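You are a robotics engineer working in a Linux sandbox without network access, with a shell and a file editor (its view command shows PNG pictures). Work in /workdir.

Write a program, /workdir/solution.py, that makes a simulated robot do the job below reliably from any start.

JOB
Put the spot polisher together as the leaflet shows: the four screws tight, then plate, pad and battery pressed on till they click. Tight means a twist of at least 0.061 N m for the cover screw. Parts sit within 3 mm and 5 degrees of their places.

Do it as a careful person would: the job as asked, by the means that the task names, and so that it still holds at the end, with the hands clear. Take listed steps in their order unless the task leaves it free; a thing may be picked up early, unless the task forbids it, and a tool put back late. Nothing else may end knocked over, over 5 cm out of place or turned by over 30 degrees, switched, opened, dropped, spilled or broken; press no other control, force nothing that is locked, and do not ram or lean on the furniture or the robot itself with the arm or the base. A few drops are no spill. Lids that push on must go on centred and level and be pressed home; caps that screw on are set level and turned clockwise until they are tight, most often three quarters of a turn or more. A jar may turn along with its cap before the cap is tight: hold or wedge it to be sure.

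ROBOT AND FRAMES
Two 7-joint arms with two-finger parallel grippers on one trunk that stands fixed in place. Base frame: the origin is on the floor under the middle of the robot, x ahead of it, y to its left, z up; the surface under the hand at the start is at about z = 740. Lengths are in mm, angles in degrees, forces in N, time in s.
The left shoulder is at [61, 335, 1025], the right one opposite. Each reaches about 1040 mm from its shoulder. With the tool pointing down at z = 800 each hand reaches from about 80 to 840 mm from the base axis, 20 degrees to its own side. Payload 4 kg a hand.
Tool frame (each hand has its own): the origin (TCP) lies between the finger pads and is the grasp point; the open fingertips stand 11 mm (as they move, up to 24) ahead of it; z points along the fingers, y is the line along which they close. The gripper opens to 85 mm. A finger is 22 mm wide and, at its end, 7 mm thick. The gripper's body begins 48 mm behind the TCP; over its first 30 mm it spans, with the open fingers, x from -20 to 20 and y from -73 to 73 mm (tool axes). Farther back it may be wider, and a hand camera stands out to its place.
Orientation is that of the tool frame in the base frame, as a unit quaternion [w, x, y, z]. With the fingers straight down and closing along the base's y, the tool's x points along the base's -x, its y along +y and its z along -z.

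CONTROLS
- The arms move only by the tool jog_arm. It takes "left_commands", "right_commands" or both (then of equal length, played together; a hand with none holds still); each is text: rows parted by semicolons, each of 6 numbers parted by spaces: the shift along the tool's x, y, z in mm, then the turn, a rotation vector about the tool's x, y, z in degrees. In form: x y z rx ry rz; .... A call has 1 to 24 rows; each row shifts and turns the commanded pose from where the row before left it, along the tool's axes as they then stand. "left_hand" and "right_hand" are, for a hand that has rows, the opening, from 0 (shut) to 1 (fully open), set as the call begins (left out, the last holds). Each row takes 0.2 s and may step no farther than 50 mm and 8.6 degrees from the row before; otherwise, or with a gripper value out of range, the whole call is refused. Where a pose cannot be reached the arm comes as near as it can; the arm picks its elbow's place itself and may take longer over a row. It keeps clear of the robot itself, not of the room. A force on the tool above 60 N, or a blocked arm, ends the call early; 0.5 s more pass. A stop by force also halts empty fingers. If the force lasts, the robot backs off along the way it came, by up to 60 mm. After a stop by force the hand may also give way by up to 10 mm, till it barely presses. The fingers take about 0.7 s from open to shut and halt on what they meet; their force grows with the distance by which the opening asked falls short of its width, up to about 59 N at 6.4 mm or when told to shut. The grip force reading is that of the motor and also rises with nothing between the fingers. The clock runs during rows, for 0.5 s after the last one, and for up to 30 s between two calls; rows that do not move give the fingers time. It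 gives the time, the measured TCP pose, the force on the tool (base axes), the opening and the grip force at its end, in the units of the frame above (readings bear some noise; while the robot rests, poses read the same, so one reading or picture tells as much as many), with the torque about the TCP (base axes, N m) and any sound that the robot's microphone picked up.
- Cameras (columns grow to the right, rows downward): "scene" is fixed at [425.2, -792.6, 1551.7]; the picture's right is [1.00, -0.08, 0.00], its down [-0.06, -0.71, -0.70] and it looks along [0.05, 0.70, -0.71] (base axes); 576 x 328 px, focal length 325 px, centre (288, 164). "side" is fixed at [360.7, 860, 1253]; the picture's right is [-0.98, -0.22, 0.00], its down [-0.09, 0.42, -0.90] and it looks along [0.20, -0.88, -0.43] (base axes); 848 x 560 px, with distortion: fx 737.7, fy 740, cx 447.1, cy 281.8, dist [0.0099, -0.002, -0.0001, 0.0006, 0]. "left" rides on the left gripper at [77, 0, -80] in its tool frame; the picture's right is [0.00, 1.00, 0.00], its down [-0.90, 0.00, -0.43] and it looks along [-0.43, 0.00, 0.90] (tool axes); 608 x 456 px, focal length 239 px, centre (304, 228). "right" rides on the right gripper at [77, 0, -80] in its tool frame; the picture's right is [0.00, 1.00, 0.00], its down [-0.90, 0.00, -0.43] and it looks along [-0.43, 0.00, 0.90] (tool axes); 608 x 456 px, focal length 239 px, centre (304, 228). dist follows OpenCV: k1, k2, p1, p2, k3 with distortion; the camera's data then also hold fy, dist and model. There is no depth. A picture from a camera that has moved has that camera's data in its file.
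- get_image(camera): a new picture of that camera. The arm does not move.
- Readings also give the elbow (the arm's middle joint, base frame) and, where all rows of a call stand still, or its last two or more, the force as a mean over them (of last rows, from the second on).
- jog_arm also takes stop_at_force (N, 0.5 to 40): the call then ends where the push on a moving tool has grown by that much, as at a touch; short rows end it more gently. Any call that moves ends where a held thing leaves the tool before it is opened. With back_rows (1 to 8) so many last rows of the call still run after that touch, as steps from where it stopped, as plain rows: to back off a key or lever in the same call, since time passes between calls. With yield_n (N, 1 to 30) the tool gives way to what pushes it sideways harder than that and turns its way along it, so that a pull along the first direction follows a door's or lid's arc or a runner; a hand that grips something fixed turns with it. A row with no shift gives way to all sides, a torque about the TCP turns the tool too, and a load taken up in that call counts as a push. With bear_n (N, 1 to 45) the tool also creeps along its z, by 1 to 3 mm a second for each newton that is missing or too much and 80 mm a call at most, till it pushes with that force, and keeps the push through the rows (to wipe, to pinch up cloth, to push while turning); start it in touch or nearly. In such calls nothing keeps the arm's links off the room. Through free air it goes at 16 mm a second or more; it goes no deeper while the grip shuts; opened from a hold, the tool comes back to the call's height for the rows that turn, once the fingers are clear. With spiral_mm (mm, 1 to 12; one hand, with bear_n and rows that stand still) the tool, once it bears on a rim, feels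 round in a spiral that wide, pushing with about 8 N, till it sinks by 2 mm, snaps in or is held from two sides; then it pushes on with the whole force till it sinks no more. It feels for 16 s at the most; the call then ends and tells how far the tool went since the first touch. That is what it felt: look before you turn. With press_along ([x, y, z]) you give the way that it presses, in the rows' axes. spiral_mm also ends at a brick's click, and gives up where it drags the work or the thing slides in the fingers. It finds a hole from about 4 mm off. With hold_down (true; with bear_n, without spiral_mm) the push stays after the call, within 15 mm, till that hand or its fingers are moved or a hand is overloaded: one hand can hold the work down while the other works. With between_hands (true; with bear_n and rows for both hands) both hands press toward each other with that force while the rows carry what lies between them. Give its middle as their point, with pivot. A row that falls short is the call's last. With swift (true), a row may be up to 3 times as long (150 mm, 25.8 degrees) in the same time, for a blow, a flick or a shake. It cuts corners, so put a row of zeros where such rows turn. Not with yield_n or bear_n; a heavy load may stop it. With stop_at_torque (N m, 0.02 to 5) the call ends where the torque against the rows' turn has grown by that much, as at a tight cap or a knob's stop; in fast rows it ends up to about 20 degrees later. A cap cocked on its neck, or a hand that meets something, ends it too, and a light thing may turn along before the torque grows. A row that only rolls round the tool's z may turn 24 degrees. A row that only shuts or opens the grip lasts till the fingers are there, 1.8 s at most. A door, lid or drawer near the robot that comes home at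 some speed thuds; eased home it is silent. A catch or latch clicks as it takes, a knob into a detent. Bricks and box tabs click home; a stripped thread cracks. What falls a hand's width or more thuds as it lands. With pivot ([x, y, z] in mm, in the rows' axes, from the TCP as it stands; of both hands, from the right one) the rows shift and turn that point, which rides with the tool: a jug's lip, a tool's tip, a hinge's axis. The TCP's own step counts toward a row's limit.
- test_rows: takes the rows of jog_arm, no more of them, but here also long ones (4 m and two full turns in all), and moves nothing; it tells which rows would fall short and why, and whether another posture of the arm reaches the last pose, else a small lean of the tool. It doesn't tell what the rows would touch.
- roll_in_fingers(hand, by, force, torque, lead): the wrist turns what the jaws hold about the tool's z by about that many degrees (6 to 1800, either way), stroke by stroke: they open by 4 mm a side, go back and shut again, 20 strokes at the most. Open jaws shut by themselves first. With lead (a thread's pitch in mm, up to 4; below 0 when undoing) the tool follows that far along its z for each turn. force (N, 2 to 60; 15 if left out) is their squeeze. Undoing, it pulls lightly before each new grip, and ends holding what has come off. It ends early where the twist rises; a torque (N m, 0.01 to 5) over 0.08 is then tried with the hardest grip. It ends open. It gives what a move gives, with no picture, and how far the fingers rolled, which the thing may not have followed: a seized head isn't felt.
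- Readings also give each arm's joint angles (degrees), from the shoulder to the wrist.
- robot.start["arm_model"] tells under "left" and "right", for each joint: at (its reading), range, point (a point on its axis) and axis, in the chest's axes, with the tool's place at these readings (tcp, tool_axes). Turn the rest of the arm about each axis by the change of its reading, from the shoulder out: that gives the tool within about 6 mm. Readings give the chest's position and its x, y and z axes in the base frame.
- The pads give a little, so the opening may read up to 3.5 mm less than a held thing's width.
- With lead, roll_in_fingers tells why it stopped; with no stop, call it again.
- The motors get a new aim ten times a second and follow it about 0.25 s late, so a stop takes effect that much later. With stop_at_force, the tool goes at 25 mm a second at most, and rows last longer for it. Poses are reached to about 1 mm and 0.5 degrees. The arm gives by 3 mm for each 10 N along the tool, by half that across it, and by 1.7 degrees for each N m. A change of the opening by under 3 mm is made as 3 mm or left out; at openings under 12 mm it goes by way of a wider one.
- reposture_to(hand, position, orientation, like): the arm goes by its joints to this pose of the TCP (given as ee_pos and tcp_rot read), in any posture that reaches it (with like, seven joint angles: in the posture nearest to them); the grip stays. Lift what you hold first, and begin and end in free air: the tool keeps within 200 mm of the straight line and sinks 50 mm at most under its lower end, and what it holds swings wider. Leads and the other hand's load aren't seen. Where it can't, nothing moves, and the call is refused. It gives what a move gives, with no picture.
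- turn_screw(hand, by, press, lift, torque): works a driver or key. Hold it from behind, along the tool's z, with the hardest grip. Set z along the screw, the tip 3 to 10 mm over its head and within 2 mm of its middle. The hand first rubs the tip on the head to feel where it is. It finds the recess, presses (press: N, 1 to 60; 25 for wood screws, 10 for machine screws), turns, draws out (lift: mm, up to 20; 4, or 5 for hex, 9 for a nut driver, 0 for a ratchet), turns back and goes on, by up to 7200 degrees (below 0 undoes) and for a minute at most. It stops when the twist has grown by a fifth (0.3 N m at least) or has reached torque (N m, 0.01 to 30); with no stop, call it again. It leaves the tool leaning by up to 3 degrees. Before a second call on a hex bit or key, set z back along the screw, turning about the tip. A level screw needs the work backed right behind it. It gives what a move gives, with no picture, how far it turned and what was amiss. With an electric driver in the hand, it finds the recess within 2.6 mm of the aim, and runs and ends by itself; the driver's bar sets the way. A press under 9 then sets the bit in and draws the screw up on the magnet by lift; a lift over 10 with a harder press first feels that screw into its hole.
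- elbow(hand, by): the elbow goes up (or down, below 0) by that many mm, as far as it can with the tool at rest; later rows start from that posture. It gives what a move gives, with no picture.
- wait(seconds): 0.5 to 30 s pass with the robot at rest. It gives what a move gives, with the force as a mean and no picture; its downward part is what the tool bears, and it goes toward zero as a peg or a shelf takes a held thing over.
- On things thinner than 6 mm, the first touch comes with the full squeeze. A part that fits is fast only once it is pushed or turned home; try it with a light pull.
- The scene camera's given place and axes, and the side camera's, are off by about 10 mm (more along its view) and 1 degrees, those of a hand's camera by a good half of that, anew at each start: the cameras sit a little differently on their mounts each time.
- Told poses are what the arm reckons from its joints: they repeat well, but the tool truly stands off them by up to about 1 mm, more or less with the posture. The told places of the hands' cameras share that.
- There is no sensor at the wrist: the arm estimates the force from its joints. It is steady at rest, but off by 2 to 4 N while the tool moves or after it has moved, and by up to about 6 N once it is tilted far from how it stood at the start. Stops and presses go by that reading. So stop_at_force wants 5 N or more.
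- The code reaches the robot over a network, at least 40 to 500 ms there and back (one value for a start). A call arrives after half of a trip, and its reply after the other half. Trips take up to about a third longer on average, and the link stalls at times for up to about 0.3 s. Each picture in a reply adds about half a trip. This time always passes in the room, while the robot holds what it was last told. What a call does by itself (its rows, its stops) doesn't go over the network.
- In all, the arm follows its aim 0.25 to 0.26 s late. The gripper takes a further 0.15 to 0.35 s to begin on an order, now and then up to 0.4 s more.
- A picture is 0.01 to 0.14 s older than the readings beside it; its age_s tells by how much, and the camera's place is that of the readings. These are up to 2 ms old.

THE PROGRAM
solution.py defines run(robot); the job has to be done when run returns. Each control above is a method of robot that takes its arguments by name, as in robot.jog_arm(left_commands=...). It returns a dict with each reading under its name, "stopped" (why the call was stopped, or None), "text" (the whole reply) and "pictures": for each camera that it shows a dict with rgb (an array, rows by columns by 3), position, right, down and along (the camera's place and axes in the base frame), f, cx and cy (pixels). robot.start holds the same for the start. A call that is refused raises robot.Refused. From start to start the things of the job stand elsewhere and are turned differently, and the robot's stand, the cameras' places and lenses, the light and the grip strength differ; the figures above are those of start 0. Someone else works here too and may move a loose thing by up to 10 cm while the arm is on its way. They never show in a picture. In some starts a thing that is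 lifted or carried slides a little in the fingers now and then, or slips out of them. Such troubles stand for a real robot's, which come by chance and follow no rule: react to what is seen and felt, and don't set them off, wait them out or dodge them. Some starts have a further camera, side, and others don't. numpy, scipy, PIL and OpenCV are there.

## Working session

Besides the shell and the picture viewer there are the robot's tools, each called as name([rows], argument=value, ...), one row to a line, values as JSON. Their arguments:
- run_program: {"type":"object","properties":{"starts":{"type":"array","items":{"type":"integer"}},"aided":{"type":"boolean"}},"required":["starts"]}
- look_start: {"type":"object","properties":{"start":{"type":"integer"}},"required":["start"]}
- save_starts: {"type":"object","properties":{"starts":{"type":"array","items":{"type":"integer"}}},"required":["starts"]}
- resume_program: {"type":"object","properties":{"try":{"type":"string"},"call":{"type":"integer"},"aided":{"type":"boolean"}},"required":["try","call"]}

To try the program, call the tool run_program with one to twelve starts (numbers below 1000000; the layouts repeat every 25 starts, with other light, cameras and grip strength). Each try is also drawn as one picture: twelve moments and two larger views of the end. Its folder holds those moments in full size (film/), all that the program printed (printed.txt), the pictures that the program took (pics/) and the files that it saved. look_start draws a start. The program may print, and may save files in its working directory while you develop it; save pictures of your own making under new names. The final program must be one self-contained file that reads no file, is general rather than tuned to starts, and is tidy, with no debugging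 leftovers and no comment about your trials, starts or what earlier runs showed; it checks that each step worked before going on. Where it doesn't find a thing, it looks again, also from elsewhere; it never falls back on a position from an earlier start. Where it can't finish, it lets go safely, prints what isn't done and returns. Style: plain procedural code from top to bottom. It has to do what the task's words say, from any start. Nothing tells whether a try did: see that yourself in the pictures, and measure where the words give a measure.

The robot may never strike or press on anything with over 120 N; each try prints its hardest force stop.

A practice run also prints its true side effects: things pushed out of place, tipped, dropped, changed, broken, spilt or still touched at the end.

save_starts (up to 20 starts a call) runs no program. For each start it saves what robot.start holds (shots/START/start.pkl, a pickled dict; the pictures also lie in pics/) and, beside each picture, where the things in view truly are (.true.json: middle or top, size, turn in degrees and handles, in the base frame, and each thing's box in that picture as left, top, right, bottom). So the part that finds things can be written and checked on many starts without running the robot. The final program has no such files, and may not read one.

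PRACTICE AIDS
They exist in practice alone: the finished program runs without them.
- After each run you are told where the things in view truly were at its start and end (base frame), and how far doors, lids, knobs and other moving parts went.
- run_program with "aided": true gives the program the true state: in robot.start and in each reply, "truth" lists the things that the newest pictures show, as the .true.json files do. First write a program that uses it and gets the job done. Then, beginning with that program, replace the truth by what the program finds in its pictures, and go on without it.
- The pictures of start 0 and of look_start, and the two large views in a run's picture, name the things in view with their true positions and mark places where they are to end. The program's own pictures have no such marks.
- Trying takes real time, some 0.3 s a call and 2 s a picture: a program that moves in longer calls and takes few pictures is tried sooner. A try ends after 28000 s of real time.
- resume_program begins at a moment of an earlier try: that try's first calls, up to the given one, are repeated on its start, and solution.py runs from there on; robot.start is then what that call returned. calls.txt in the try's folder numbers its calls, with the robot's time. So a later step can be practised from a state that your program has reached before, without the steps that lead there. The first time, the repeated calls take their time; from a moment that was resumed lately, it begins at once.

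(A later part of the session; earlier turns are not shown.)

```bash
cd /workdir && cat src/30_sight.py src/40_survey.py
```

```text
# ---------------------------------------------------------------- pictures

def paint_table():
    """For each paint and each colour of a balanced picture: how well they agree, from 0 to 1."""
    r, g, b = np.log((np.indices((64, 64, 64)).reshape(3, -1) + 0.5) / 40 + 0.04)
    table = []
    for name, (red, blue, bright, spread) in PAINTS.items():
        tint = np.array([red, blue])
        seen = np.c_[r - g, b - g]
        share = np.clip(seen @ tint / (tint @ tint + 1e-6), *((0.35, 3) if name in ("red", "blue") else (0.6, 1.6)))
        slack = 0.022 + 0.11 * share * norm(tint) + 0.01 / np.exp(g)
        misfit = (norm(seen - share[:, None] * tint) / slack) ** 2 + (((r + g + b) / 3 - bright) / spread) ** 4
        table.append(np.exp(-0.5 * misfit))
    return np.array(table, np.float32)


AGREEMENT = paint_table()
MOUNT = shift(77, 0, -80) @ turn(y=-25.5) @ turn(z=90)


def told_pose(picture):
    T = shift(*picture["position"])
    T[:3, :3] = Rotation.from_matrix(np.array([picture[k] for k in ("right", "down", "along")]).T).as_matrix()
    return T


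def faintest(grain, brightness):
    """The weakest step in a picture that counts as an edge."""
    return 1.5 * grain + np.minimum(brightness / 8, 14)


def develop(hand, picture, tool, width):
    """A view: the picture, its balanced colours, and the distance to its edges for each of eight directions."""
    light = cv2.GaussianBlur(np.asarray(picture["rgb"], np.float32) ** 2, (0, 0), 0.7)
    samples = light[:340:4, ::4].reshape(-1, 3)
    light *= 160 ** 2 / np.median(samples[samples[:, 1] > np.percentile(samples[:, 1], 35)], axis=0)
    image = np.sqrt(light)
    code = np.clip(image / 4, 0, 63).astype(np.int32) @ np.array([4096, 64, 1], np.int32)
    dx, dy = cv2.Sobel(image, -1, 1, 0), cv2.Sobel(image, -1, 0, 1)
    grain = float(np.median(np.hypot(dx, dy).max(axis=2)))
    gain = 30 / faintest(grain, cv2.blur(image.mean(axis=2), (3, 3)))[..., None]
    lines = cv2.Canny(np.int16(dx * gain), np.int16(dy * gain), 30, 54, L2gradient=True) > 0
    doubled = cv2.GaussianBlur(np.dstack([(dx * dx - dy * dy).sum(axis=2), 2 * (dx * dy).sum(axis=2)]), (0, 0), 0.7)
    normal = np.degrees(np.arctan2(doubled[..., 1], doubled[..., 0])) / 2
    gaps = np.array([cv2.distanceTransform(np.uint8(~(lines & (np.abs(wrap(normal - 22.5 * k, 180)) < 24))), cv2.DIST_L2, 5)
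                     for k in range(8)])
    return dict(hand=hand, width=width, pose=tool @ MOUNT, tool=tool, gripper=dict(shape=gripper(round(width)), pose=tool),
                f=picture["f"], centre=np.array([picture["cx"], picture["cy"]]) - 0.5, imprints={},
                light=light, code=code, gaps=np.uint8(np.minimum(gaps * 8, 255)), grain=grain)


def camera(view):
    return view["pose"] @ S["lens"][view["hand"]]["pose"]


def pixels(view, local):
    return view["centre"] + view["f"] * local[..., :2] / np.maximum(local[..., 2:], 5.0)


def project(view, points):
    return pixels(view, carry(inv(camera(view)), points))


def in_frame(view, uv, margin=3):
    return ((uv > margin) & (uv < np.array(view["code"].shape[::-1]) - 1 - margin)).all(axis=-1)


def imprint(view, thing):
    """A thing's depth and its edges in a view, at half the picture's size."""
    key = id(thing["shape"]), thing["pose"].tobytes(), camera(view).tobytes()
    if key not in view["imprints"]:
        shape, T = thing["shape"], inv(camera(view)) @ thing["pose"]
        view["imprints"][key] = []
        busy = np.array([prism["rough"] or "printed" in shape for prism in shape["prisms"]])[shape["owners"]]
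        for points in shape["skin"], np.r_[shape["skin"][busy], edges(shape, inv(T)[:3, 3])[:, :3]]:
            local = carry(T, points)
            uv = pixels(view, local)
            shown = in_frame(view, uv, 0) & (local[:, 2] > 30)
            view["imprints"][key].append((tuple(np.int16(uv[shown, ::-1] / 2 + 0.25).T), np.float32(local[shown, 2])))
    return view["imprints"][key]


def backdrop(view, things):
    """Notes in the view how deep the known things lie at each pixel, and which edges they account for."""
    rows, columns = view["code"].shape
    depth, fresh = np.full((rows // 2, columns // 2), 1e4, np.float32), np.ones((rows // 2, columns // 2), np.float32)
    for thing in things:
        np.minimum.at(depth, *imprint(view, thing)[0])
    depth = cv2.erode(depth, np.ones((3, 3)))
    farthest = cv2.dilate(depth, np.ones((3, 3)))
    for thing in things:
        at, depths = imprint(view, thing)[1]
        fresh[tuple(index[depths < farthest[at] + 7] for index in at)] = 0.3
    view["depth"], view["fresh"] = (cv2.resize(image, (columns, rows), interpolation=cv2.INTER_NEAREST)
                                    for image in (depth, cv2.erode(fresh, np.ones((3, 3)))))
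    shape = view["gripper"]["shape"]
    local = carry(inv(camera(view)) @ view["tool"], shape["skin"])
    for k in range(len(shape["prisms"])):
        own = local[(shape["owners"] == k) & (local[:, 2] > 35)]
        if len(own) > 2:
            hull = cv2.convexHull(np.int32(np.round(pixels(view, own))))
            cv2.fillConvexPoly(view["depth"], hull, 0.0)
            cv2.polylines(view["depth"], [hull], True, 0.0, 7)


# ---------------------------------------------------------------- fitting shapes to edges

def seen_edges(view, thing, others):
    """The edge points and tangents of a thing, in its own frame, that the view can show."""
    eye = camera(view)[:3, 3]
    found = edges(thing["shape"], carry(inv(thing["pose"]), eye))
    found = found[in_frame(view, project(view, carry(thing["pose"], found[:, :3])))]
    found = found[::len(found) // 700 + 1]
    if len(found):
        found = found[~hidden(carry(thing["pose"], found[:, :3]), eye, [thing, view["gripper"], *others])]
    return found


def trace(view, thing, found, reach):
    """For each edge point: how far off the picture's edge lies, how clear it is, and how a shift moves the point."""
    eye = camera(view)
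    local = carry(inv(eye) @ thing["pose"], found[:, :3])
    uv = pixels(view, local)
    along = unit(pixels(view, carry(inv(eye) @ thing["pose"], found[:, :3] + 0.1 * found[:, 3:])) - uv)
    across = np.c_[-along[:, 1], along[:, 0]]
    steps = np.arange(-reach - 1.0, reach + 1.01, 0.25)
    spots = np.float32(uv[:, None] + steps[:, None] * across[:, None])
    profile = sum(cv2.remap(view["light"], spots + np.float32(k * along[:, None]), None, cv2.INTER_LINEAR,
                            borderMode=cv2.BORDER_REPLICATE) for k in (-0.8, 0, 0.8)) / 3
    slope, contrast = (norm(p[:, 4:] - p[:, :-4]) / np.sqrt(3) for p in (profile, np.sqrt(profile)))
    steps = steps[2:-2]
    peaks = np.pad((slope[:, 1:-1] >= slope[:, :-2]) & (slope[:, 1:-1] >= slope[:, 2:]), ((0, 0), (1, 1)))
    clear = peaks * contrast / (contrast + faintest(view["grain"], np.sqrt(profile[:, 2:-2]).mean(axis=2)) / 4)
    best = np.argmax(clear * np.exp(-0.5 * (steps / reach) ** 2), axis=1)
    weights = (slope / 1000) ** 4 * np.exp(-0.5 * ((steps - steps[best][:, None]) / 0.6) ** 2)
    offsets = weights @ steps / (weights.sum(axis=1) + 1e-20)
    pull = np.c_[across, -(across * local[:, :2]).sum(axis=1) / local[:, 2]] * view["f"] / local[:, 2:]
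    return offsets, clear[np.arange(len(best)), best], pull @ eye[:3, :3].T


def clarity(views, thing, others):
    """How strong, on the whole, the pictures' edges are along those of a thing."""
    total, count = 0.0, 1e-6
    for view in views:
        found = seen_edges(view, thing, others)
        if len(found) > 5:
            off, clear, _ = trace(view, thing, found, 1.5)
            weight = max(norm(camera(view)[:3, 3] - middle(thing)), 120) ** -2
            total, count = total + weight * (clear / (1 + (off / 1.2) ** 4)).sum(), count + weight * len(found)
    return total / count


def middle(thing):
    return carry(thing["pose"], thing["shape"]["middle"])


def pivot(frame):
    """The axes in which a frame's spread is given: a held thing's grip, else base axes for things."""
    if "grip" in frame:
        return frame["grip"]
    return shift(*middle(frame)) if "shape" in frame else frame["pose"]


def adjust(sights, loose, others=(), reaches=(5, 3, 3, 2, 1.5, 1.5)):
    """Moves the loose frames, each within its spread, till the things lie on the edges in their views.

    sights holds (view, thing) pairs; loose holds (frame, spread) pairs, a frame being a thing, a view or a lens.
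    """
    slots = {id(frame): slice(6 * k, 6 * k + 6) for k, (frame, _) in enumerate(loose)}
    spreads = np.concatenate([spread for _, spread in loose]) + 1e-4
    moved = np.zeros(len(spreads))
    for stage, reach in enumerate(reaches):
        if stage % 3 == 0:
            traced = [(view, thing, seen_edges(view, thing, [t for t in others if t is not thing])) for view, thing in sights]
        rows, offsets, weights = [], [], []
        for view, thing, found in traced:
            if len(found) < 6:
                continue
            off, clear, pull = trace(view, thing, found, reach)
            points, row = carry(thing["pose"], found[:, :3]), np.zeros((len(found), len(spreads)))
            for frame, T, sign in (thing, pivot(thing), 1), (S["lens"][view["hand"]], camera(view), -1), (view, pivot(view), -1):
                if id(frame) in slots:
                    lever = np.radians(np.cross(points - T[:3, 3], pull))
                    row[:, slots[id(frame)]] = sign * np.c_[pull @ T[:3, :3], lever @ T[:3, :3]]
            rows.append(row)
            offsets.append(off)
            weights.append(clear ** 2 * min(1.0, 100 / len(found)))
        if not rows:
            return
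        rows, offsets, weights = np.vstack(rows), np.concatenate(offsets), np.concatenate(weights)
        step = np.zeros(len(spreads))
        for _ in range(4):
            trust = weights / (1 + ((offsets - rows @ step) / (0.35 * reach)) ** 2) * min(1.0, 2 / reach) ** 2
            step = np.linalg.solve((rows.T * trust) @ rows + np.diag(spreads ** -2),
                                   (rows.T * trust) @ offsets - moved / spreads ** 2)
        moved += step
        for frame, _ in loose:
            frame["pose"] = pivot(frame) @ nudge(step[slots[id(frame)]]) @ inv(pivot(frame)) @ frame["pose"]


# ---------------------------------------------------------------- searching for shapes

HEIGHTS = np.linspace(0.994, -0.994, 170)
DIRECTIONS = np.c_[np.cos(2.39996 * np.arange(170)), np.sin(2.39996 * np.arange(170)), HEIGHTS / np.sqrt(1 - HEIGHTS ** 2)]
DIRECTIONS = np.float32(unit(DIRECTIONS))
MARKS = 36
FLOOR = np.array([200.0, -700.0])


def some(rows, count, weights=None):
    return rows[S["rng"].choice(len(rows), count, len(rows) < count or weights is not None,
                                None if weights is None else weights / weights.sum())]


def evenly(rows, weights):
    return rows[np.searchsorted(np.cumsum(weights), (np.arange(MARKS) + 0.5) / MARKS * weights.sum())]


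def sketch(shape, direction):
    """As seen from a direction: some edge points, their neighbours along the edge, some skin points and their paints."""
    eye, thing = shape["middle"] + direction * (200 + shape["size"].max()), [dict(shape=shape, pose=np.eye(4))]
    lines = some(edges(shape, eye), 8 * MARKS)
    lines = lines[~hidden(lines[:, :3], eye, thing)]
    flat, ways = np.cross(lines[:, :3], direction), unit(np.cross(lines[:, 3:], direction))
    near, parallel = norm(flat[:, None] - flat) < 1 + shape["size"].max() / 40, (ways @ ways.T) ** 8
    lines = evenly(lines, 1 / (near.sum(axis=1) * np.sqrt(parallel.sum(axis=1) + 1)))
    spots = some(np.arange(len(shape["skin"])), 8 * MARKS)
    facing = np.maximum(solid_gap(shape["prisms"], shape["skin"][spots] + 0.5 * direction), 0)
    spots = evenly(spots, facing ** 2 * ~hidden(shape["skin"][spots], eye, thing) + 1e-9)
    return np.r_[lines[:, :3], shape["skin"][spots], lines[:, :3] + 0.5 * lines[:, 3:]], shape["paints"][spots]


def glance(views, shape, poses, slack):
    """How well each pose of a shape agrees with the views in edges and in colour; slack is in mm."""
    if "sketches" not in shape:
        shape["sketches"] = np.full((len(DIRECTIONS), 3 * MARKS, 3), np.nan, np.float32), np.zeros((len(DIRECTIONS), MARKS), int)
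    points, paints = shape["sketches"]
    sums, counts, cover = np.zeros((len(poses), 2)), np.zeros((len(poses), 2)), np.zeros(len(poses))
    for view in views:
        T = np.float32(inv(camera(view)) @ poses)
        middle = T[:, :3, :3] @ np.float32(shape["middle"]) + T[:, :3, 3]
        shown = np.flatnonzero(in_frame(view, pixels(view, middle), -shape["size"].max() / 2) & (middle[:, 2] > 30))
        T, scale = T[shown], view["f"] / middle[shown, 2:]
        picks = np.argmax(-(middle[shown, None] @ T[:, :3, :3])[:, 0] @ DIRECTIONS.T, axis=1)
        for k in np.unique(picks[np.isnan(points[picks, 0, 0])]):
            points[k], paints[k] = sketch(shape, DIRECTIONS[k])
        local = points[picks] @ T[:, :3, :3].transpose(0, 2, 1) + T[:, None, :3, 3]
        uv = pixels(view, local)
        along, uv = uv[:, 2 * MARKS:] - uv[:, :MARKS], uv[:, :2 * MARKS]
        inside = in_frame(view, uv)
        at = np.where(inside, np.int32(uv[..., 1] + 0.5) * view["code"].shape[1] + np.int32(uv[..., 0] + 0.5), 0)
        seen = inside & (view["depth"].ravel()[at] > local[:, :2 * MARKS, 2] - 9)
        cover[shown] += seen[:, :MARKS].mean(axis=1) * inside.mean(axis=1) ** 2 + shape.get("printed", 0)
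        seen = seen * np.minimum(scale, 2) / MARKS
        slant = np.int32(np.arctan2(along[..., 1], along[..., 0]) * (8 / np.pi) + 12.5) % 8
        misses = view["gaps"].reshape(8, -1)[slant, at[:, :MARKS]] / (8.8 + 8 * slack * scale)
        if shape.get("printed"):
            colours = view["gaps"].reshape(8, -1)[:, at[:, MARKS:]].min(axis=0) < 50
        else:
            colours = AGREEMENT[paints[picks], view["code"].ravel()[at[:, MARKS:]]]
            seen[:, MARKS:] *= np.where(paints[picks] > 1, 6, 1)
        marks = np.c_[view["fresh"].ravel()[at[:, :MARKS]] / (1 + misses ** 4), colours]
        sums[shown] += (marks * seen).reshape(-1, 2, MARKS).sum(axis=2)
        counts[shown] += seen.reshape(-1, 2, MARKS).sum(axis=2)
    lines, colours = (sums / (counts + 0.1)).T
    return lines * (0.25 + 0.75 * np.minimum(colours / 0.55, 1)) * np.minimum(cover / min(0.4 * len(views), 1.2), 1)


def merit(views, shape, pose):
    """The agreement of one pose, marked down where poses beside it agree as well."""
    bearings = heading(pose[:3, 2]) + np.arange(0, 360, 45)
    aside = [shift(*0.45 * shape["size"].max() * turn(z=angle)[:3, 0]) @ pose for angle in bearings]
    own, *others = glance(views, shape, np.array([pose, *aside]), 0.7)
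    return min(own, 2.5 * (own - max(others)))


def cells(points):
    return tuple(np.moveaxis(np.int32(np.clip((points[..., :2] - FLOOR) / 2, 0, (499, 699))), -1, 0))


def relief(things):
    """The height of the table and the things on it, in cells of 2 mm."""
    ground = np.full((500, 700), S["table"], np.float32)
    for thing in things:
        points = carry(thing["pose"], thing["shape"]["skin"])
        np.maximum.at(ground, cells(points), np.float32(points[:, 2]))
    return cv2.morphologyEx(ground, cv2.MORPH_CLOSE, np.ones((3, 3)))


def rest(shape, poses, ground):
    """Lets each pose down, or raises it, till the shape rests on the ground."""
    if "feet" not in shape:
        shape["feet"] = np.unique(shape["skin"][np.argmax(shape["skin"] @ DIRECTIONS.T, axis=0)], axis=0)
    feet = shape["feet"] @ poses[:, :3, :3].transpose(0, 2, 1) + poses[:, None, :3, 3]
    poses[:, 2, 3] += (ground[cells(feet)] - feet[..., 2]).max(axis=1)
    return poses


def guesses(views, shape, count, tumbled, region):
    """Poses that put a point of the shape on a pixel of its colour, with the middle inside the region."""
    found = []
    for cue in shape["cues"]:
        paint, rays = list(PAINTS).index(cue), [np.zeros((0, 7))]
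        for view in views:
            weights = AGREEMENT[paint, view["code"]] ** 2 * (view["depth"] > 0) * np.where(view["depth"] < 1e4, 0.3, 1)
            weights *= view["fresh"] ** 3
            if not any(PAINTS[cue][:2]) or cue == "paper":
                weights *= view["gaps"].min(axis=0) < 14
            v, u = np.nonzero(weights > 0.02)
            T = camera(view)
            ways = lift((np.c_[u, v] - view["centre"]) / view["f"], 1) @ T[:3, :3].T
            depth = np.minimum(view["depth"][v, u], (T[2, 3] - S["table"]) / np.maximum(-ways[:, 2], 0.05))
            spots = T[:3, 3] + ways * depth[:, None]
            inside = (np.abs(spots[:, :2] - region[0]) < region[1] + shape["size"].max()).all(axis=1)
            rays.append(np.c_[spots, ways / np.minimum(ways[:, 2:], -0.05), weights[v, u]][inside])
        rays = np.vstack(rays)
        if len(rays):
            rays = some(rays, count // len(shape["cues"]), rays[:, 6])
            attitudes = Rotation.random(len(rays), S["rng"]) if tumbled else Rotation.from_euler(
                "yz", np.c_[S["rng"].choice(shape["lies"], len(rays)), S["rng"].uniform(0, 360, len(rays))], degrees=True)
            poses = np.tile(np.eye(4), (len(rays), 1, 1))
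            poses[:, :3, :3] = attitudes.as_matrix()
            anchors = attitudes.apply(some(shape["skin"][shape["paints"] == paint], len(rays)))
            above = rest(shape, poses, np.zeros((500, 700)))[:, 2, 3] + anchors[:, 2]
            poses[:, :3, 3] = rays[:, :3] + rays[:, 3:6] * above[:, None] - anchors
            middles = poses[:, :2, :3] @ shape["middle"] + poses[:, :2, 3]
            found.append(poses[(np.abs(middles - region[0]) < region[1]).all(axis=1)])
    return np.vstack(found) if found else np.zeros((0, 4, 4))


def shake(shape, poses, reach, tumbled):
    """The poses, each moved about by some reach."""
    sizes = reach * S["rng"].uniform(0.2, 1, (len(poses), 1))
    spins = S["rng"].normal(size=(len(poses), 3)) * sizes / (0.35 * shape["size"].max()) * (tumbled, tumbled, 1)
    out = poses.copy()
    out[:, :3, :3] = Rotation.from_rotvec(spins).as_matrix() @ poses[:, :3, :3]
    out[:, :3, 3] += (poses - out)[:, :3, :3] @ shape["middle"] + S["rng"].normal(size=(len(poses), 3)) * sizes
    return out


def search(views, shape, others, tumbled, region):
    """The few poses of a shape, resting on the table or on the other things, that agree best with the views."""
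    ground = cv2.erode(relief(others), np.ones((3, 3)))
    for view in views:
        backdrop(view, others)
    poses = guesses(views, shape, 12000 if tumbled else 3000, tumbled, region)
    if not len(poses):
        return []
    first = 2 + shape["size"].max() / 22
    for slack, keep in np.geomspace((first, 200 if tumbled else 70), (0.8, 14), 12 if tumbled else 7):
        poses = rest(shape, poses, ground)
        poses = poses[np.argsort(-glance(views, shape, poses, slack))]
        places = (poses[:, :2, :3] @ shape["middle"] + poses[:, :2, 3]) / (3 * first)
        kinds = np.c_[places, 1.5 * poses[:, :3, 2], poses[:, :2, 0] * (shape["turns"] < 5)]
        best = poses[np.sort(np.unique(np.round(kinds), axis=0, return_index=True)[1])[:int(keep)]]
        poses = np.vstack([best, shake(shape, np.repeat(best, 12, axis=0), slack, tumbled),
                           shake(shape, np.repeat(best[:8], 25, axis=0), slack, tumbled)])
    return sorted(best, key=lambda pose: -merit(views, shape, pose))[:3]


# ---------------------------------------------------------------- finding things

TABLE = np.array([640.0, 0.0]), np.array([320.0, 540.0])
FIXTURES = "body", "key stand", "block", "leaflet"
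SCREWS = "screw 1", "screw 2", "screw 3", "screw 4"
EASIEST_FIRST = ("pad", "shroud", "battery", "plate", "counterweight", "cover", "blue bearing", "red bearing", "spindle",
                 "spacer", *SCREWS)
GOOD, FAIR, POOR = 0.55, 0.45, 0.33


def shape_of(name):
    return SHAPES["screw" if name in SCREWS else name]


def tilt(thing):
    return angle_between(thing["pose"][:3, 2], UP)


def all_but(*names):
    return [thing for name, thing in S["things"].items() if name not in names]


def about_middle(thing, T):
    """The thing's pose after a turn T, given in base axes, about its middle."""
    return shift(*middle(thing)) @ T @ shift(*-middle(thing)) @ thing["pose"]


def settle(views, thing, others, spread=2.0):
    """Fits a thing finely. One that lies on the table in its usual way is held to that."""
    sights = [(view, thing) for view in views]
    adjust(sights, [(thing, spread * np.array([1, 1, 1, 2, 2, 2]))], others, (3, 2, 2, 1.5))
    if thing["shape"].get("reversible") and tilt(thing) > 90:
        thing["pose"] = thing["pose"] @ shift(z=thing["shape"]["size"][2]) @ turn(x=180)
    lie, axis = thing["shape"]["lies"][0], thing["pose"][:3, 2]
    flat = about_middle(thing, swing(axis, (turn(z=heading(axis)) @ turn(y=lie))[:3, 2]))
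    flat = rest(thing["shape"], flat[None], np.full((500, 700), S["table"]))[0]
    if abs(tilt(thing) - lie) < 4 + lie / 15 and middle(thing)[2] < carry(flat, thing["shape"]["middle"])[2] + 2:
        thing["pose"] = flat
        adjust(sights, [(thing, [1, 1, 0.3, 0, 0, 2])], others, (2, 1.5, 1.5))
    for view in views:
        backdrop(view, others)
    oddness = min(90, *(abs(tilt(thing) - usual) for usual in thing["shape"]["lies"])) / 1500
    thing["merit"] = (merit(views, thing["shape"], thing["pose"]) + clarity(views, thing, others)) / 2 - oddness
    return thing


def find(name, views, region, tumbled):
    """The likeliest place of a thing in a region, as far as the views show; None if nothing looks like it."""
    shape, others = shape_of(name), all_but(name)
    found = [settle(views, dict(shape=shape, pose=pose), others) for pose in search(views, shape, others, tumbled, region)]
    found = [thing for thing in found if (np.abs(middle(thing)[:2] - TABLE[0]) < TABLE[1]).all()
             and not any(twin["shape"] is shape and norm(middle(twin) - middle(thing)) < 6 for twin in others)]
    return max(found, key=lambda thing: thing["merit"], default=None)


def calibrate(views):
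    """Finds how the cameras really sit, from the fingers and the polisher's body, and with that the fixed things."""
    pads = []
    for hand in HANDS:
        own = [view for view in views if view["hand"] == hand]
        ideal = fingers(np.eye(4), own[0]["width"])
        still = [dict(view, pose=MOUNT, gripper=ideal, depth=np.full(view["code"].shape, 1e4), fresh=np.ones(view["code"].shape))
                 for view in own]
        best, eye = np.zeros(3), camera(still[0])
        for slack in 5, 2.5, 1.2:
            offsets = best + S["rng"].normal(size=(1000, 3)) * slack * (1.3, 1.3, 3)
            poses = np.array([eye @ shift(*-offset) @ inv(eye) @ ideal["pose"] for offset in offsets])
            best = offsets[np.argmax(glance(still, ideal["shape"], poses, slack))]
        S["lens"][hand]["pose"] = S["lens"][hand]["pose"] @ shift(*best)
        pads += [(view, ideal) for view in still]
    lenses = [(S["lens"][hand], [4, 4, 4, 1, 1, 1]) for hand in HANDS]
    adjust(pads, [(lens, [3, 3, 3, 0, 0, 1]) for lens, _ in lenses])
    for name in FIXTURES:
        found = [dict(shape=SHAPES[name], pose=pose) for _ in range(2)
                 for pose in search(views, SHAPES[name], all_but(), False, (TABLE[0], TABLE[1] + 190))]
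        for thing in found:
            adjust([(view, thing) for view in views], [(thing, [9, 9, 3, 0.5, 0.5, 3])], all_but(), (9, 6, 4, 3, 2, 2))
            thing["merit"] = glance(views, thing["shape"], thing["pose"][None], 2)[0]
        if not found:
            raise Trouble("the %s is not to be seen" % name)
        fixture = S["things"][name] = max(found, key=lambda thing: thing["merit"])
        if name != "leaflet":
            fixture["pose"] = shift(*fixture["pose"][:3, 3]) @ turn(z=heading(fixture["pose"][:3, 0]))
            loose = [(thing, [5, 5, 5, 0, 0, 3]) for thing in all_but()] + [(view, [0.3] * 3 + [0.03] * 3) for view in views]
            adjust(pads + list(itertools.product(views, all_but())), lenses + loose, all_but(), (7, 5, 3, 2, 1.5, 1.5))
            S["table"] = S["things"]["body"]["pose"][2, 3]


def take_stock(views, names, least=FAIR):
    """Finds loose parts anywhere on the table: first lying as they mostly do, then in any attitude."""
    for name in names:
        S["things"].pop(name, None)
    for attitudes, enough in ([False], GOOD), ([False, True], least):
        for name in (name for name in names if name not in S["things"]):
            found = [find(name, views, TABLE, tumbled) for tumbled in attitudes]
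            found = [thing for thing in found if thing and thing["merit"] > enough]
            if found:
                S["things"][name] = max(found, key=lambda thing: thing["merit"])
```

```bash
cd /workdir && cat src/45_ways.py src/50_plan.py
```

```text
# ---------------------------------------------------------------- getting about

def roof(things, margin):
    """The relief of the things, and of those that went missing, widened on all sides by a margin."""
    size = 2 * int(margin / 2) + 1
    return cv2.dilate(relief(things + S["missed"]), cv2.getStructuringElement(cv2.MORPH_ELLIPSE, (size, size)))


def rise_needed(T, points, ceiling):
    points = carry(T, points)
    return max(0.0, (ceiling[cells(points)] + 12 - points[:, 2]).max())


def within_reach(hand, T):
    """The pose, drawn in toward the shoulder if the arm would be overstretched."""
    span = T[:3, 3] - WRIST * T[:3, 2] - S["shoulder"][hand]
    spare = np.sqrt(729 ** 2 - span[2] ** 2) - norm(span[:2])
    return shift(*unit(span[:2]) * min(spare, 0)) @ T


def reposture(hand, T, angles):
    x, y, z, w = Rotation.from_matrix(T[:3, :3]).as_quat()
    reply = call("reposture_to", hand=hand, position=T[:3, 3].tolist(), orientation=[w, x, y, z], like=angles.tolist())
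    S["aim"][hand] = where(hand)
    arrive(hand, reply)


def unwind(hand):
    """Lifts an arm whose shoulder or wrist has turned over, or is at a stop, and parks it in its usual posture."""
    angles, usual = np.array(S["reading"][hand + "_joint angles"]), np.array([0, 25, 0, 85, 0, 70, 0.0])
    if min(angles[1], angles[5]) < 0 or np.abs(angles).max() > 174.3:
        for height in 920, 1000, 1260 + WRIST * S["aim"][hand][2, 2]:
            move(hand, [within_reach(hand, shift(z=max(0, height - S["aim"][hand][2, 3])) @ S["aim"][hand])])
        angles = np.array(S["reading"][hand + "_joint angles"])
        if angles[5] < 0 or np.abs(angles[4:]).max() > 165:
            for step in np.linspace(angles, np.r_[angles[:4], usual[4:]], 11)[1:]:
                with contextlib.suppress(Trouble):
                    reposture(hand, joint_pose(hand, step), step)
        reposture(hand, PARKING[hand], usual)


def travel(hand, target, width=None):
    """Takes the hand, and what it holds, to a pose: straight up, over what lies between, and straight down."""
    other = HANDS[hand == "left"]
    if other in S["busy"] and target is not PARKING[hand]:
        travel(other, PARKING[other])
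        S["busy"].remove(other)
    S["busy"].add(hand)
    unwind(hand)
    held = S["held"] if S["held"] and S["held"]["hand"] == hand else None
    points = [gripper(round(w))["skin"] for w in (opening(hand), width) if w is not None]
    if held:
        points.append(carry(inv(held["hold"]), shape_of(held["name"])["skin"]))
    ceiling, points = roof(all_but(held and held["name"]), 22), np.vstack(points)
    if norm((target - S["aim"][hand])[:2, 3]) > 25:
        ceiling = np.maximum(ceiling, S["table"] + (35 if held else 80))
    poses = [S["aim"][hand], *way(hand, S["aim"][hand], target)]
    own = np.array([T[2, 3] for T in poses])
    needs = np.array([rise_needed(T, points, ceiling) for T in poses])
    heights = np.pad(np.where(needs > 0, own + needs, 0), 1)
    heights = np.maximum(own, np.max([heights[:-2], heights[1:-1], heights[2:]], axis=0))
    heights = np.minimum(np.maximum.accumulate(heights), np.maximum.accumulate(heights[::-1])[::-1])
    stops = [within_reach(hand, shift(z=z - T[2, 3]) @ T) for T, z in zip(poses, heights)] + [target]
    if width is not None and needs[0] > 0:
        arrive(hand, move(hand, stops[:1]))
    arrive(hand, move(hand, stops, 48, width, rests=2))
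    resync(hand, where(hand))


def arrive(hand, reply):
    """Checks that a move ended where it should, and that what the hand held is still there."""
    held = S["held"]
    if held and held["hand"] == hand:
        thing = S["things"][held["name"]]
        thing["pose"] = where(hand) @ inv(held["hold"])
        if opening(hand) < min(0.45 * held["width"], held["width"] - 3) or S["reading"][hand + "_grip_force"] < 2:
            thing["pose"] = rest(thing["shape"], thing["pose"][None], relief(all_but(held["name"])))[0]
            S["held"] = None
            raise Trouble("the %s slipped out" % held["name"])
    if reply["stopped"]:
        raise Trouble("the %s arm was stopped: %s" % (hand, reply["stopped"]))


PARKING = {hand: tool_pose((380, 500 * SIDE[hand], 1000), 20 * SIDE[hand]) for hand in HANDS}
STATIONS = [(480, 400, 0, 0), (690, 400, 0, 22), (720, 200, 0, 25), (680, 10, 0, 25), (500, 30, -50, 0), (470, 200, 0, 0)]


def look(hand):
    """A view from a hand's camera. The fixed things that it shows correct the hand's reckoning."""
    view = develop(hand, S["robot"].get_image(camera=hand)["pictures"][hand], where(hand), opening(hand))
    resync(hand, view["tool"])
    if S["things"]:
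        reckoned = view["pose"]
        view["pose"] = shift(*-S["offset"][hand]) @ reckoned
        sights = [(view, S["things"][name]) for name in FIXTURES[:3]]
        adjust(sights, [(view, [0.8, 0.8, 0.6, 0, 0, 0])], all_but(), (4, 2, 1.5, 1.5))
        change = shift(*(view["pose"] - reckoned)[:3, 3])
        S["offset"][hand], S["aim"][hand] = carry(change, S["offset"][hand]), change @ S["aim"][hand]
        view["tool"] = view["gripper"]["pose"] = change @ view["tool"]
    return view


def survey(height, aside=0):
    """Views of the whole table from both hands."""
    views = []
    for hand in HANDS:
        for x, y, yaw, lean in STATIONS:
            travel(hand, tool_pose((x - aside, SIDE[hand] * (y + aside), height), SIDE[hand] * yaw, lean), 85)
            views.append(look(hand))
    return views


def viewpoint(hand, points, bearing, others, ceiling):
    """A handy pose from which the camera sees most of the points, from the side that the bearing names if it can."""
    point, choices = points.mean(axis=0), []
    for slant, distance, yaw, lean in itertools.product((36, 22, 8), (150, 190, 240), range(-120, 121, 30), (0, 15, 30, 45)):
        T = tool_pose((0, 0, 0), yaw, lean)
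        eye = point + distance * (turn(z=bearing) @ turn(y=slant))[:3, 2]
        T[:3, 3] = eye - carry(T, MOUNT[:3, 3])
        x, y, z = carry(inv(T @ MOUNT), point)
        if abs(x) < 0.8 * z and -0.5 * z < y < 0.1 * z:
            choices.append((strain(hand, T) + (36 - slant) / 12 + distance / 50 + apart(T, S["aim"][hand])[1] / 60, T, eye))
    for cost, T, eye in sorted(choices, key=lambda choice: choice[0]):
        if np.isfinite(cost) and not rise_needed(T, gripper(85)["skin"], ceiling) and hidden(points, eye, others).mean() < 0.45:
            return T


def nearer_hand(point):
    if len(S["busy"]) == 1 and norm((point - S["shoulder"][min(S["busy"])])[:2]) < 640:
        return min(S["busy"])
    return HANDS[int(point[1] < 0)]


def crown(thing):
    """Some points on the upper third of a thing."""
    points = carry(thing["pose"], thing["shape"]["skin"])
    points = points[points[:, 2] > points[:, 2].max() - 0.35 * np.ptp(points[:, 2])]
    return points[::len(points) // 30 + 1] + UP


def look_around(points, but=None):
    """Close views of some points from three sides."""
    hand, views, ceiling = nearer_hand(points[0]), [], roof(all_but(), 22)
    start = heading((S["aim"][hand] @ MOUNT)[:3, 3] - points[0])
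    for bearing in start + np.array([0, 120, 240]):
        T = viewpoint(hand, points, bearing, all_but(but), ceiling)
        if T is not None:
            travel(hand, T, 85)
            views.append(look(hand))
    return views


def cocked(views, shape, poses):
    """The pose, among these and any near them, that agrees best with the views; it need not rest on anything."""
    for reach in 4, 4, 2.5, 1.5, 1:
        poses = np.vstack([poses, shake(shape, np.repeat(poses, 40, axis=0), reach, True)])
        poses = poses[np.argsort(-glance(views, shape, poses, reach / 3))[:15]]
    return poses[0]


def recognise(name, views, known):
    """The part as close views show it best: near where it was known to be, or else farther off."""
    shape, others = known["shape"], all_but(name)
    for view in views:
        backdrop(view, others)
    raised = np.array([shift(z=rise) @ known["pose"] for rise in np.arange(0, 26, 1.5)])
    starts = raised[sorted({0, np.argmax(glance(views, shape, raised, 1))})]
    best = max((settle(views, dict(known, pose=pose), others) for pose in starts), key=lambda thing: thing["merit"])
    if known.get("placed"):
        other = settle(views, dict(known, pose=cocked(views, shape, raised)), others)
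        best = other if other["merit"] > best["merit"] + 0.04 else best
        best["merit"] += 0.12
    place = middle(known)[:2]
    for reach, tumbled in (15, False), (25, True), (200, False), (200, True):
        if reach < 100 or best["merit"] < GOOD:
            found = find(name, views, (place, np.full(2, reach)), tumbled)
            if found and found["merit"] > max(best["merit"] + (0.04 if tumbled else 0.01), GOOD * (reach > 100)):
                best = found
    return best


def notice_newcomers(name, views):
    """Follows the loose things that have been moved up to a part since they were last seen."""
    place = middle(S["things"][name])
    near = {other: norm(middle(thing) - place) for other, thing in S["things"].items()
            if other not in (name, *FIXTURES) and not thing.get("placed")}
    for other in sorted((other for other in near if near[other] < 200), key=near.get):
        own = settle(views, dict(S["things"][other]), all_but(other))["merit"]
        found = find(other, views, (place[:2], np.full(2, 85.0)), False) if own < FAIR else None
        if found and found["merit"] > max(GOOD, own + 0.2):
            S["things"][other] = found


def nooks():
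    """Places beside and within the fixed things that are hard to see from afar."""
    return [carry(S["things"][name]["pose"], [spot]) for name, spot in (
        ("block", (0, -35, 24)), ("block", (-60, 20, 5)), ("body", (70, -200, 5)), ("body", (70, -30, 5)), ("body", (0, 0, 130)),
        ("body", (-70, -30, 5)), ("body", (-70, -220, 5)))]


def locate(name):
    """Brings a part's pose up to date from close by, and gives the views. One that has gone is looked for everywhere."""
    hunts = [lambda: survey(950, 0), *(functools.partial(look_around, spot) for spot in nooks()), lambda: survey(920, 50)]
    if name not in S["things"]:
        hunts.insert(0, hunts.pop(1))
    for least, hunt in (FAIR, None), *itertools.product((FAIR, POOR), hunts):
        if hunt:
            take_stock(hunt(), [name], least)
        for _ in range(3):
            known = S["things"].get(name)
            if not known:
                break
            views = look_around(crown(known), name)
            found = recognise(name, views, known) if views else None
            S["missed"].append(S["things"].pop(name))
            if found and found["merit"] > least:
                S["things"][name] = found
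                if norm(middle(found) - middle(known)) < 20:
                    S["missed"].clear()
                    return views
    raise Lost("the %s is nowhere to be seen" % name)


# ---------------------------------------------------------------- choosing a grasp

BACK_OFF = 35.0
STEEPEST = 61.0
SPINS = {spin: turn(z=spin) for spin in range(-360, 360, 15)}


def seats(name):
    """The free places where a part comes to rest on the polisher, before it is pressed home or screwed in."""
    shape = shape_of(name)
    twins = [middle(thing)[:2] for thing in all_but(name) if thing["shape"] is shape]
    poses = [S["things"]["body"]["pose"] @ shift(*place, shape.get("click", 0)) @ shape["seat"]
             for place in shape.get("places", [(0, 0)])]
    return [P for P in poses if all(norm(twin - P[:2, 3]) > 3 for twin in twins)]


def holds(shape):
    """The ways to hold a shape, apart from the side they come from: each with its tool pose in the shape's frame."""
    if "holds" not in shape:
        shape["holds"] = []
        for line in shape["grips"]:
            width = shape.get("soft", line["width"])
            points, tip = gripper(round(line["width"] + 3))["skin"] + (0, 0, 1), tip_reach(width)
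            points = points[points[:, 2] > -60]
            for height, pitch, side, depth in itertools.product(line["heights"], range(-180, 180, 10), (0, -5, 5, -8.5, 8.5),
                                                                (1, 2, 3, 4.5, 6.5, 9, 14)):
                T = shift(0, line["offset"], height) @ DOWN @ turn(y=pitch) @ shift(side, 0, depth - tip)
                stretch = carry(inv(T), np.linspace(line["low"], line["high"], 60)[:, None] * UP)
                touch = np.mean((np.abs(stretch[:, 0]) < 10.2) & (stretch[:, 2] < tip - 1.2) & (stretch[:, 2] > tip - 36))
                touch *= line["high"] - line["low"]
                if touch > 2.2 and gap(dict(shape=shape, pose=inv(SPINS[line["spins"][0]] @ T)), points, 1).min() > 0.7:
                    lever = norm(carry(inv(T), shape["middle"])[[0, 2]] - (0, tip - 8))
                    cost = 9 / min(touch, 14) + abs(side) / 15 + min(abs(pitch), 90) / 60 + lever / 60 + (line["width"] < 6)
                    cost += max(0, 3 - depth) * (line["width"] < 9)
                    shape["holds"].append(dict(pose=T, cost=cost, spins=line["spins"], span=line["width"], width=width))
    return shape["holds"]


def clamps(thing, widest):
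    """Rough holds across a thing from any side; they serve only to bring it into the open."""
    skin, found = carry(thing["pose"], thing["shape"]["skin"]), []
    for yaw, lean, side in itertools.product(range(0, 360, 15), (0, 20, 40), (0, -4, 4, -7, 7)):
        T = tool_pose(middle(thing), yaw, lean) @ shift(x=side)
        local = carry(inv(T), skin)
        local = local[np.abs(local[:, 0]) < 11]
        span = np.ptp(local[:, 1])
        if span < min(widest, 74):
            ends = [local[np.abs(local[:, 1] - end) < 0.4].mean(axis=0) for end in (local[:, 1].min(), local[:, 1].max())]
            G = T @ shift(0, local[:, 1].min() + span / 2, 3 + span / 8 - tip_reach(span))
            G[2, 3] += max(0, S["table"] + 1.2 - carry(G, gripper(round(span))["skin"])[:, 2].min())
            if all(z < tip_reach(span) - 0.5 for _, _, z in carry(inv(G) @ T, ends)):
                askew = angle_between(ends[1] - ends[0], np.eye(3)[1])
                found.append(dict(pose=inv(thing["pose"]) @ G, cost=6 + askew / 30 + abs(side) / 7 + lean / 20 + span / 25,
                                  spins=[0], span=span, width=thing["shape"].get("soft", span), rough=True))
    return found


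def room_for(name, margin=0.0):
    return all_but(name), roof(all_but(name), 8), margin


def crowding(poses, width, room):
    """The cost of having the gripper at these poses: it grows near things, and is infinite where they collide."""
    others, ceiling, margin = room
    points = np.vstack([carry(T, gripper(round(width))["skin"]) for T in poses])
    low = points[:, 2].min() - S["table"]
    points, nearest = points[points[:, 2] < ceiling[cells(points)] + 6], 6.0
    for thing in others:
        if len(points) and low > 0.4 and nearest >= 0.6:
            nearest = min(nearest, gap(thing, points, 7).min() - margin)
    return np.inf if low <= 0.4 or nearest < 0.6 else 0.3 / min(low, 3) + 1.5 / nearest - 0.35


def retreat(T):
    """The way by which the open hand comes to a grasp and leaves it."""
    back = T @ shift(z=-BACK_OFF)
    return [T, T @ shift(z=-BACK_OFF / 4), T @ shift(z=-BACK_OFF / 2), back, shift(z=25) @ back, shift(z=60) @ back]


def clearing(T, hold, room, plays):
    """The cost of a grasp at T, coming, lifting and going, and how far to open the fingers for it."""
    widths = [min(85, max(13, hold["span"] + play)) for play in plays]
    if not np.isfinite(crowding([T], widths[-1], room)):
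        return np.inf, None
    more, width = min((crowding(retreat(T), w, room) + 4 / (w - hold["span"]), w) for w in widths)
    return more + crowding([shift(z=z) @ T for z in (0, 8, 20, 45)], hold["width"], room), width


def effort(hand, T):
    lean = angle_between(T[:3, 2], -UP)
    if lean > STEEPEST or not np.isfinite(strain(hand, shift(z=50) @ T)):
        return np.inf
    return strain(hand, T) + (lean / 60) ** 2


def seatings(name, grip_pose):
    """The poses in which a part may be let go on the polisher: on its seat, or so little above that it slides there."""
    turns, drops = min(shape_of(name)["turns"], 12), shape_of(name).get("drops", [0])
    if grip_pose[2, 2] > -np.cos(np.radians(STEEPEST)):
        return []
    return [(0.3 * (drop - drops[0]), P @ shift(z=drop) @ SPINS[360 * k // turns])
            for P in seats(name) for drop in drops for k in range(turns)]


def elbow_room(name, height):
    """For each cell: how far it is from the nearest other thing that reaches above the height."""
    return 2 * cv2.distanceTransform(np.uint8(relief(all_but(name)) < height), cv2.DIST_L2, 5)


def laid(shape, poses, spot):
    """The poses, moved so that the shape rests on the table at the spot."""
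    poses[:, :2, 3] = spot - poses[:, :2, :3] @ shape["middle"]
    return rest(shape, poses, np.full((500, 700), S["table"] + 0.5))


def free_spots(name):
    """Clear spots on the table that both hands reach, the roomiest first."""
    clear, found = elbow_room(name, S["table"] + 2), []
    for y in -140, 0, 140:
        spots = np.array(list(itertools.product(range(440, 531, 10), range(y - 60, y + 61, 10))), float)
        found.append(spots[np.argmax(np.minimum(clear[cells(spots)], 100) - 0.1 * norm(spots - (470, y)))])
    found.sort(key=lambda spot: -clear[cells(spot)])
    return found[:1] + [spot for spot in found[1:] if clear[cells(spot)] > shape_of(name)["size"].max() / 2 + 30]


def outlook(name, spot, ends):
    """For each way in which a part's axis may point at the spot: the cost of taking it from there to its seat."""
    shape = shape_of(name)
    poses = laid(shape, np.array([SPINS[yaw] @ turn(y=shape["lies"][0]) for yaw in range(0, 360, 30)]), spot)
    poses = poses[:12 if shape["lies"][0] else 1]
    return np.resize([min(15, best_grasp(name, spun(shape, P), holds(shape), seatings, ends)["cost"]) for P in poses], 12)


def stagings(name, grip_pose, spots):
    """Poses in which a held part may be set down, costed by how ill it then lies for the next grasp."""
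    shape, found = shape_of(name), []
    amiss = {lean: abs(angle_between((tool_pose((0, 0, 0), 0, lean) @ inv(grip_pose))[:3, 2], UP) - shape["lies"][0])
             for lean in range(-60, 61, 10)}
    for (spot, costs), lean in itertools.product(spots, sorted(amiss, key=amiss.get)[:4]):
        poses = laid(shape, np.array([tool_pose((0, 0, 0), yaw, lean) @ inv(grip_pose) for yaw in range(0, 360, 30)]), spot)
        found += [(amiss[lean] / 10 + costs[round(heading(P[:3, 2]) / 30) % 12] + norm(P[:2, 2]) + P[0, 2], P) for P in poses]
    return found


def cheapest(hand, hold, grip_pose, choices, room):
    """Of some (cost, pose) choices for leaving a part, the best once reach and room are counted in."""
    best = dict(cost=np.inf)
    for cost, P in sorted(((cost + effort(hand, P @ grip_pose), P) for cost, P in choices), key=lambda choice: choice[0]):
        if cost + 0.6 < best["cost"]:
            more, width = clearing(P @ grip_pose, hold, room, (12, 6))
            if cost + more < best["cost"]:
                best = dict(cost=cost + more, goal=P, release=width)
    return best


def spun(shape, pose):
    """The pose, with a round shape turned about its own axis so that its x rises as steeply as it can."""
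    return pose @ turn(z=heading(pose[2])) if shape["turns"] > 4 and abs(pose[2, 2]) < 0.99 else pose


def best_grasp(name, pose, choices, goals, ends, shunned=(), margin=0.8):
    """The cheapest way to take a part by one of the holds and leave it in one of the poses that goals gives.

    ends keeps what was found out about leaving it."""
    room, picks, best = room_for(name), [], dict(cost=np.inf)
    for hold in choices:
        poses = pose @ np.array([SPINS[spin] for spin in hold["spins"]]) @ hold["pose"]
        usable = (poses[:, 2, 2] < -np.cos(np.radians(STEEPEST))) & (np.abs(poses[:, 2, 1]) < 0.66)
        usable &= poses[:, 2, 3] + poses[:, 2, 2] * tip_reach(hold["width"]) - 9.5 * np.abs(poses[:, 2, 0]) > S["table"]
        picks += [(hold["cost"] + 4 * T[2, 1] ** 2, hold, spin, T) for spin, T, ok in zip(hold["spins"], poses, usable) if ok]
    for first, hold, spin, T in sorted(picks, key=lambda pick: pick[0]):
        cleared, grip_pose = None, SPINS[spin] @ hold["pose"]
        for hand in HANDS if first + 1.2 < best["cost"] else ():
            key = hand, id(hold), spin * (shape_of(name)["turns"] < 5)
            cost = first + effort(hand, T) + sum(2 for h, other in shunned if h == hand and apart(other, T)[1] < 25)
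            if cost + 0.5 + ends.get(key, dict(cost=0.7))["cost"] >= best["cost"]:
                continue
            more, width = cleared = cleared or clearing(T, hold, (*room[:2], margin), (20, 12, 6))
            if key not in ends and cost + more + 0.7 < best["cost"]:
                ends[key] = cheapest(hand, hold, grip_pose, goals(name, grip_pose), room)
            if key in ends and cost + more + ends[key]["cost"] < best["cost"]:
                cost += more + ends[key]["cost"]
                best = hold | ends[key] | dict(name=name, hand=hand, hold=grip_pose, opening=width, cost=cost)
    return best


def plan(name, shunned, bold):
    """The best way to take a part to its seat, or else to a place where it can be taken better; None if there is none.

    A bold plan lets the fingers graze what is beside the part, and may take a long part by its ends."""
    thing, ends, margin = S["things"][name], {}, -1.0 if bold else 0.8
    shape = thing["shape"]
    thing["pose"] = spun(shape, thing["pose"])
    grasp = dict(best_grasp(name, thing["pose"], holds(shape), seatings, ends, shunned, margin), final=True)
    if name in SCREWS and tilt(thing) > 6 and middle(thing)[2] > S["table"] + 30:
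        grasp["cost"] += 20  # a screw that was taken from a perch sits askew in the fingers
    if grasp["cost"] > 10:
        spots = [(spot, outlook(name, spot, ends) + 0.3 * k) for k, spot in enumerate(free_spots(name))]
        choices = holds(shape) + clamps(thing, np.inf if bold else 1.6 * np.median(shape["size"]))
        staged = best_grasp(name, thing["pose"], choices, functools.partial(stagings, spots=spots), {}, shunned, margin)
        if staged["cost"] - 2 < grasp["cost"]:
            grasp = dict(staged, final=False)
    return grasp if np.isfinite(grasp["cost"]) else None


def plan_shove(name, drift):
    """A hand, and the poses between which its shut fingers push or drag a hemmed-in part toward more room; or None.

    drift is the way in which it was last shoved."""
    thing, room, choices = S["things"][name], room_for(name, 0.3), []
    skin = carry(thing["pose"], thing["shape"]["skin"])
    floor, peak = skin[:, 2].min(), skin[skin[:, 2] > skin[:, 2].max() - 0.7].mean(axis=0)
    clear, headroom, alone = elbow_room(name, floor + 2.5), elbow_room(name, floor + 60), ([thing], roof([thing], 8))
    for bearing in range(0, 360, 15):
        step, across = SPINS[bearing][:3, :2].T
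        spare = np.minimum([clear[cells(skin + length * step)].min() for length in range(0, 160, 12)], 30)
        free = np.cumprod(spare >= spare[0] - 2)
        gain = (spare[3] + (spare * free).mean()) / 5 + min(headroom[cells(peak + 90 * step)], 90) / 25 + step @ drift
        behind = middle(thing) + (((skin - middle(thing)) @ step).min() - 16) * step
        touches = [((*behind[:2], floor + 1.2 + abs(lean) / 6 + abs(roll) / 8), lean, roll, False)
                   for lean, roll in ((0, 0), (6, 0), (-6, 0), (15, 0), (30, 0), (0, 20), (0, -20))]
        touches += [(peak - 3.5 * UP, lean, 0, True) for lean in (0, -6)]
        for yaw, (place, lean, roll, on_top) in itertools.product((0, 90, 180, 270), touches if free[3] else []):
            T = tool_pose(place, bearing + yaw, lean) @ turn(x=roll) @ shift(z=-tip_reach(0))
            cost, hand = min((effort(hand, T) + effort(hand, shift(*45 * step) @ T), hand) for hand in HANDS)
            cost += 5 * on_top + step[0] / 2 - gain
            sides = np.arange(-12, 13, 1.5) * ((0.7 if yaw % 180 else 0.45) if on_top else 1) if np.isfinite(cost) else []
            choices += [(cost + abs(side) / 6, hand, shift(*side * across) @ T, step, on_top) for side in sides]
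    for _, hand, T, step, on_top in sorted(choices, key=lambda choice: choice[0]):
        poses = [shift(*length * step + rise * UP) @ T for length in (0, 15, 30, 45) for rise in (0, 30)]
        if all(np.isfinite(crowding(part, 0, room)) for part in (poses[:1], poses)):
            meets = np.isinf(crowding(poses[::2], 0, (*alone, -1.5)))
            if meets and (on_top or np.isfinite(crowding(poses[:2], 0, (*alone, 0)))):
                return hand, poses[0], poses[-2]
    return None
```

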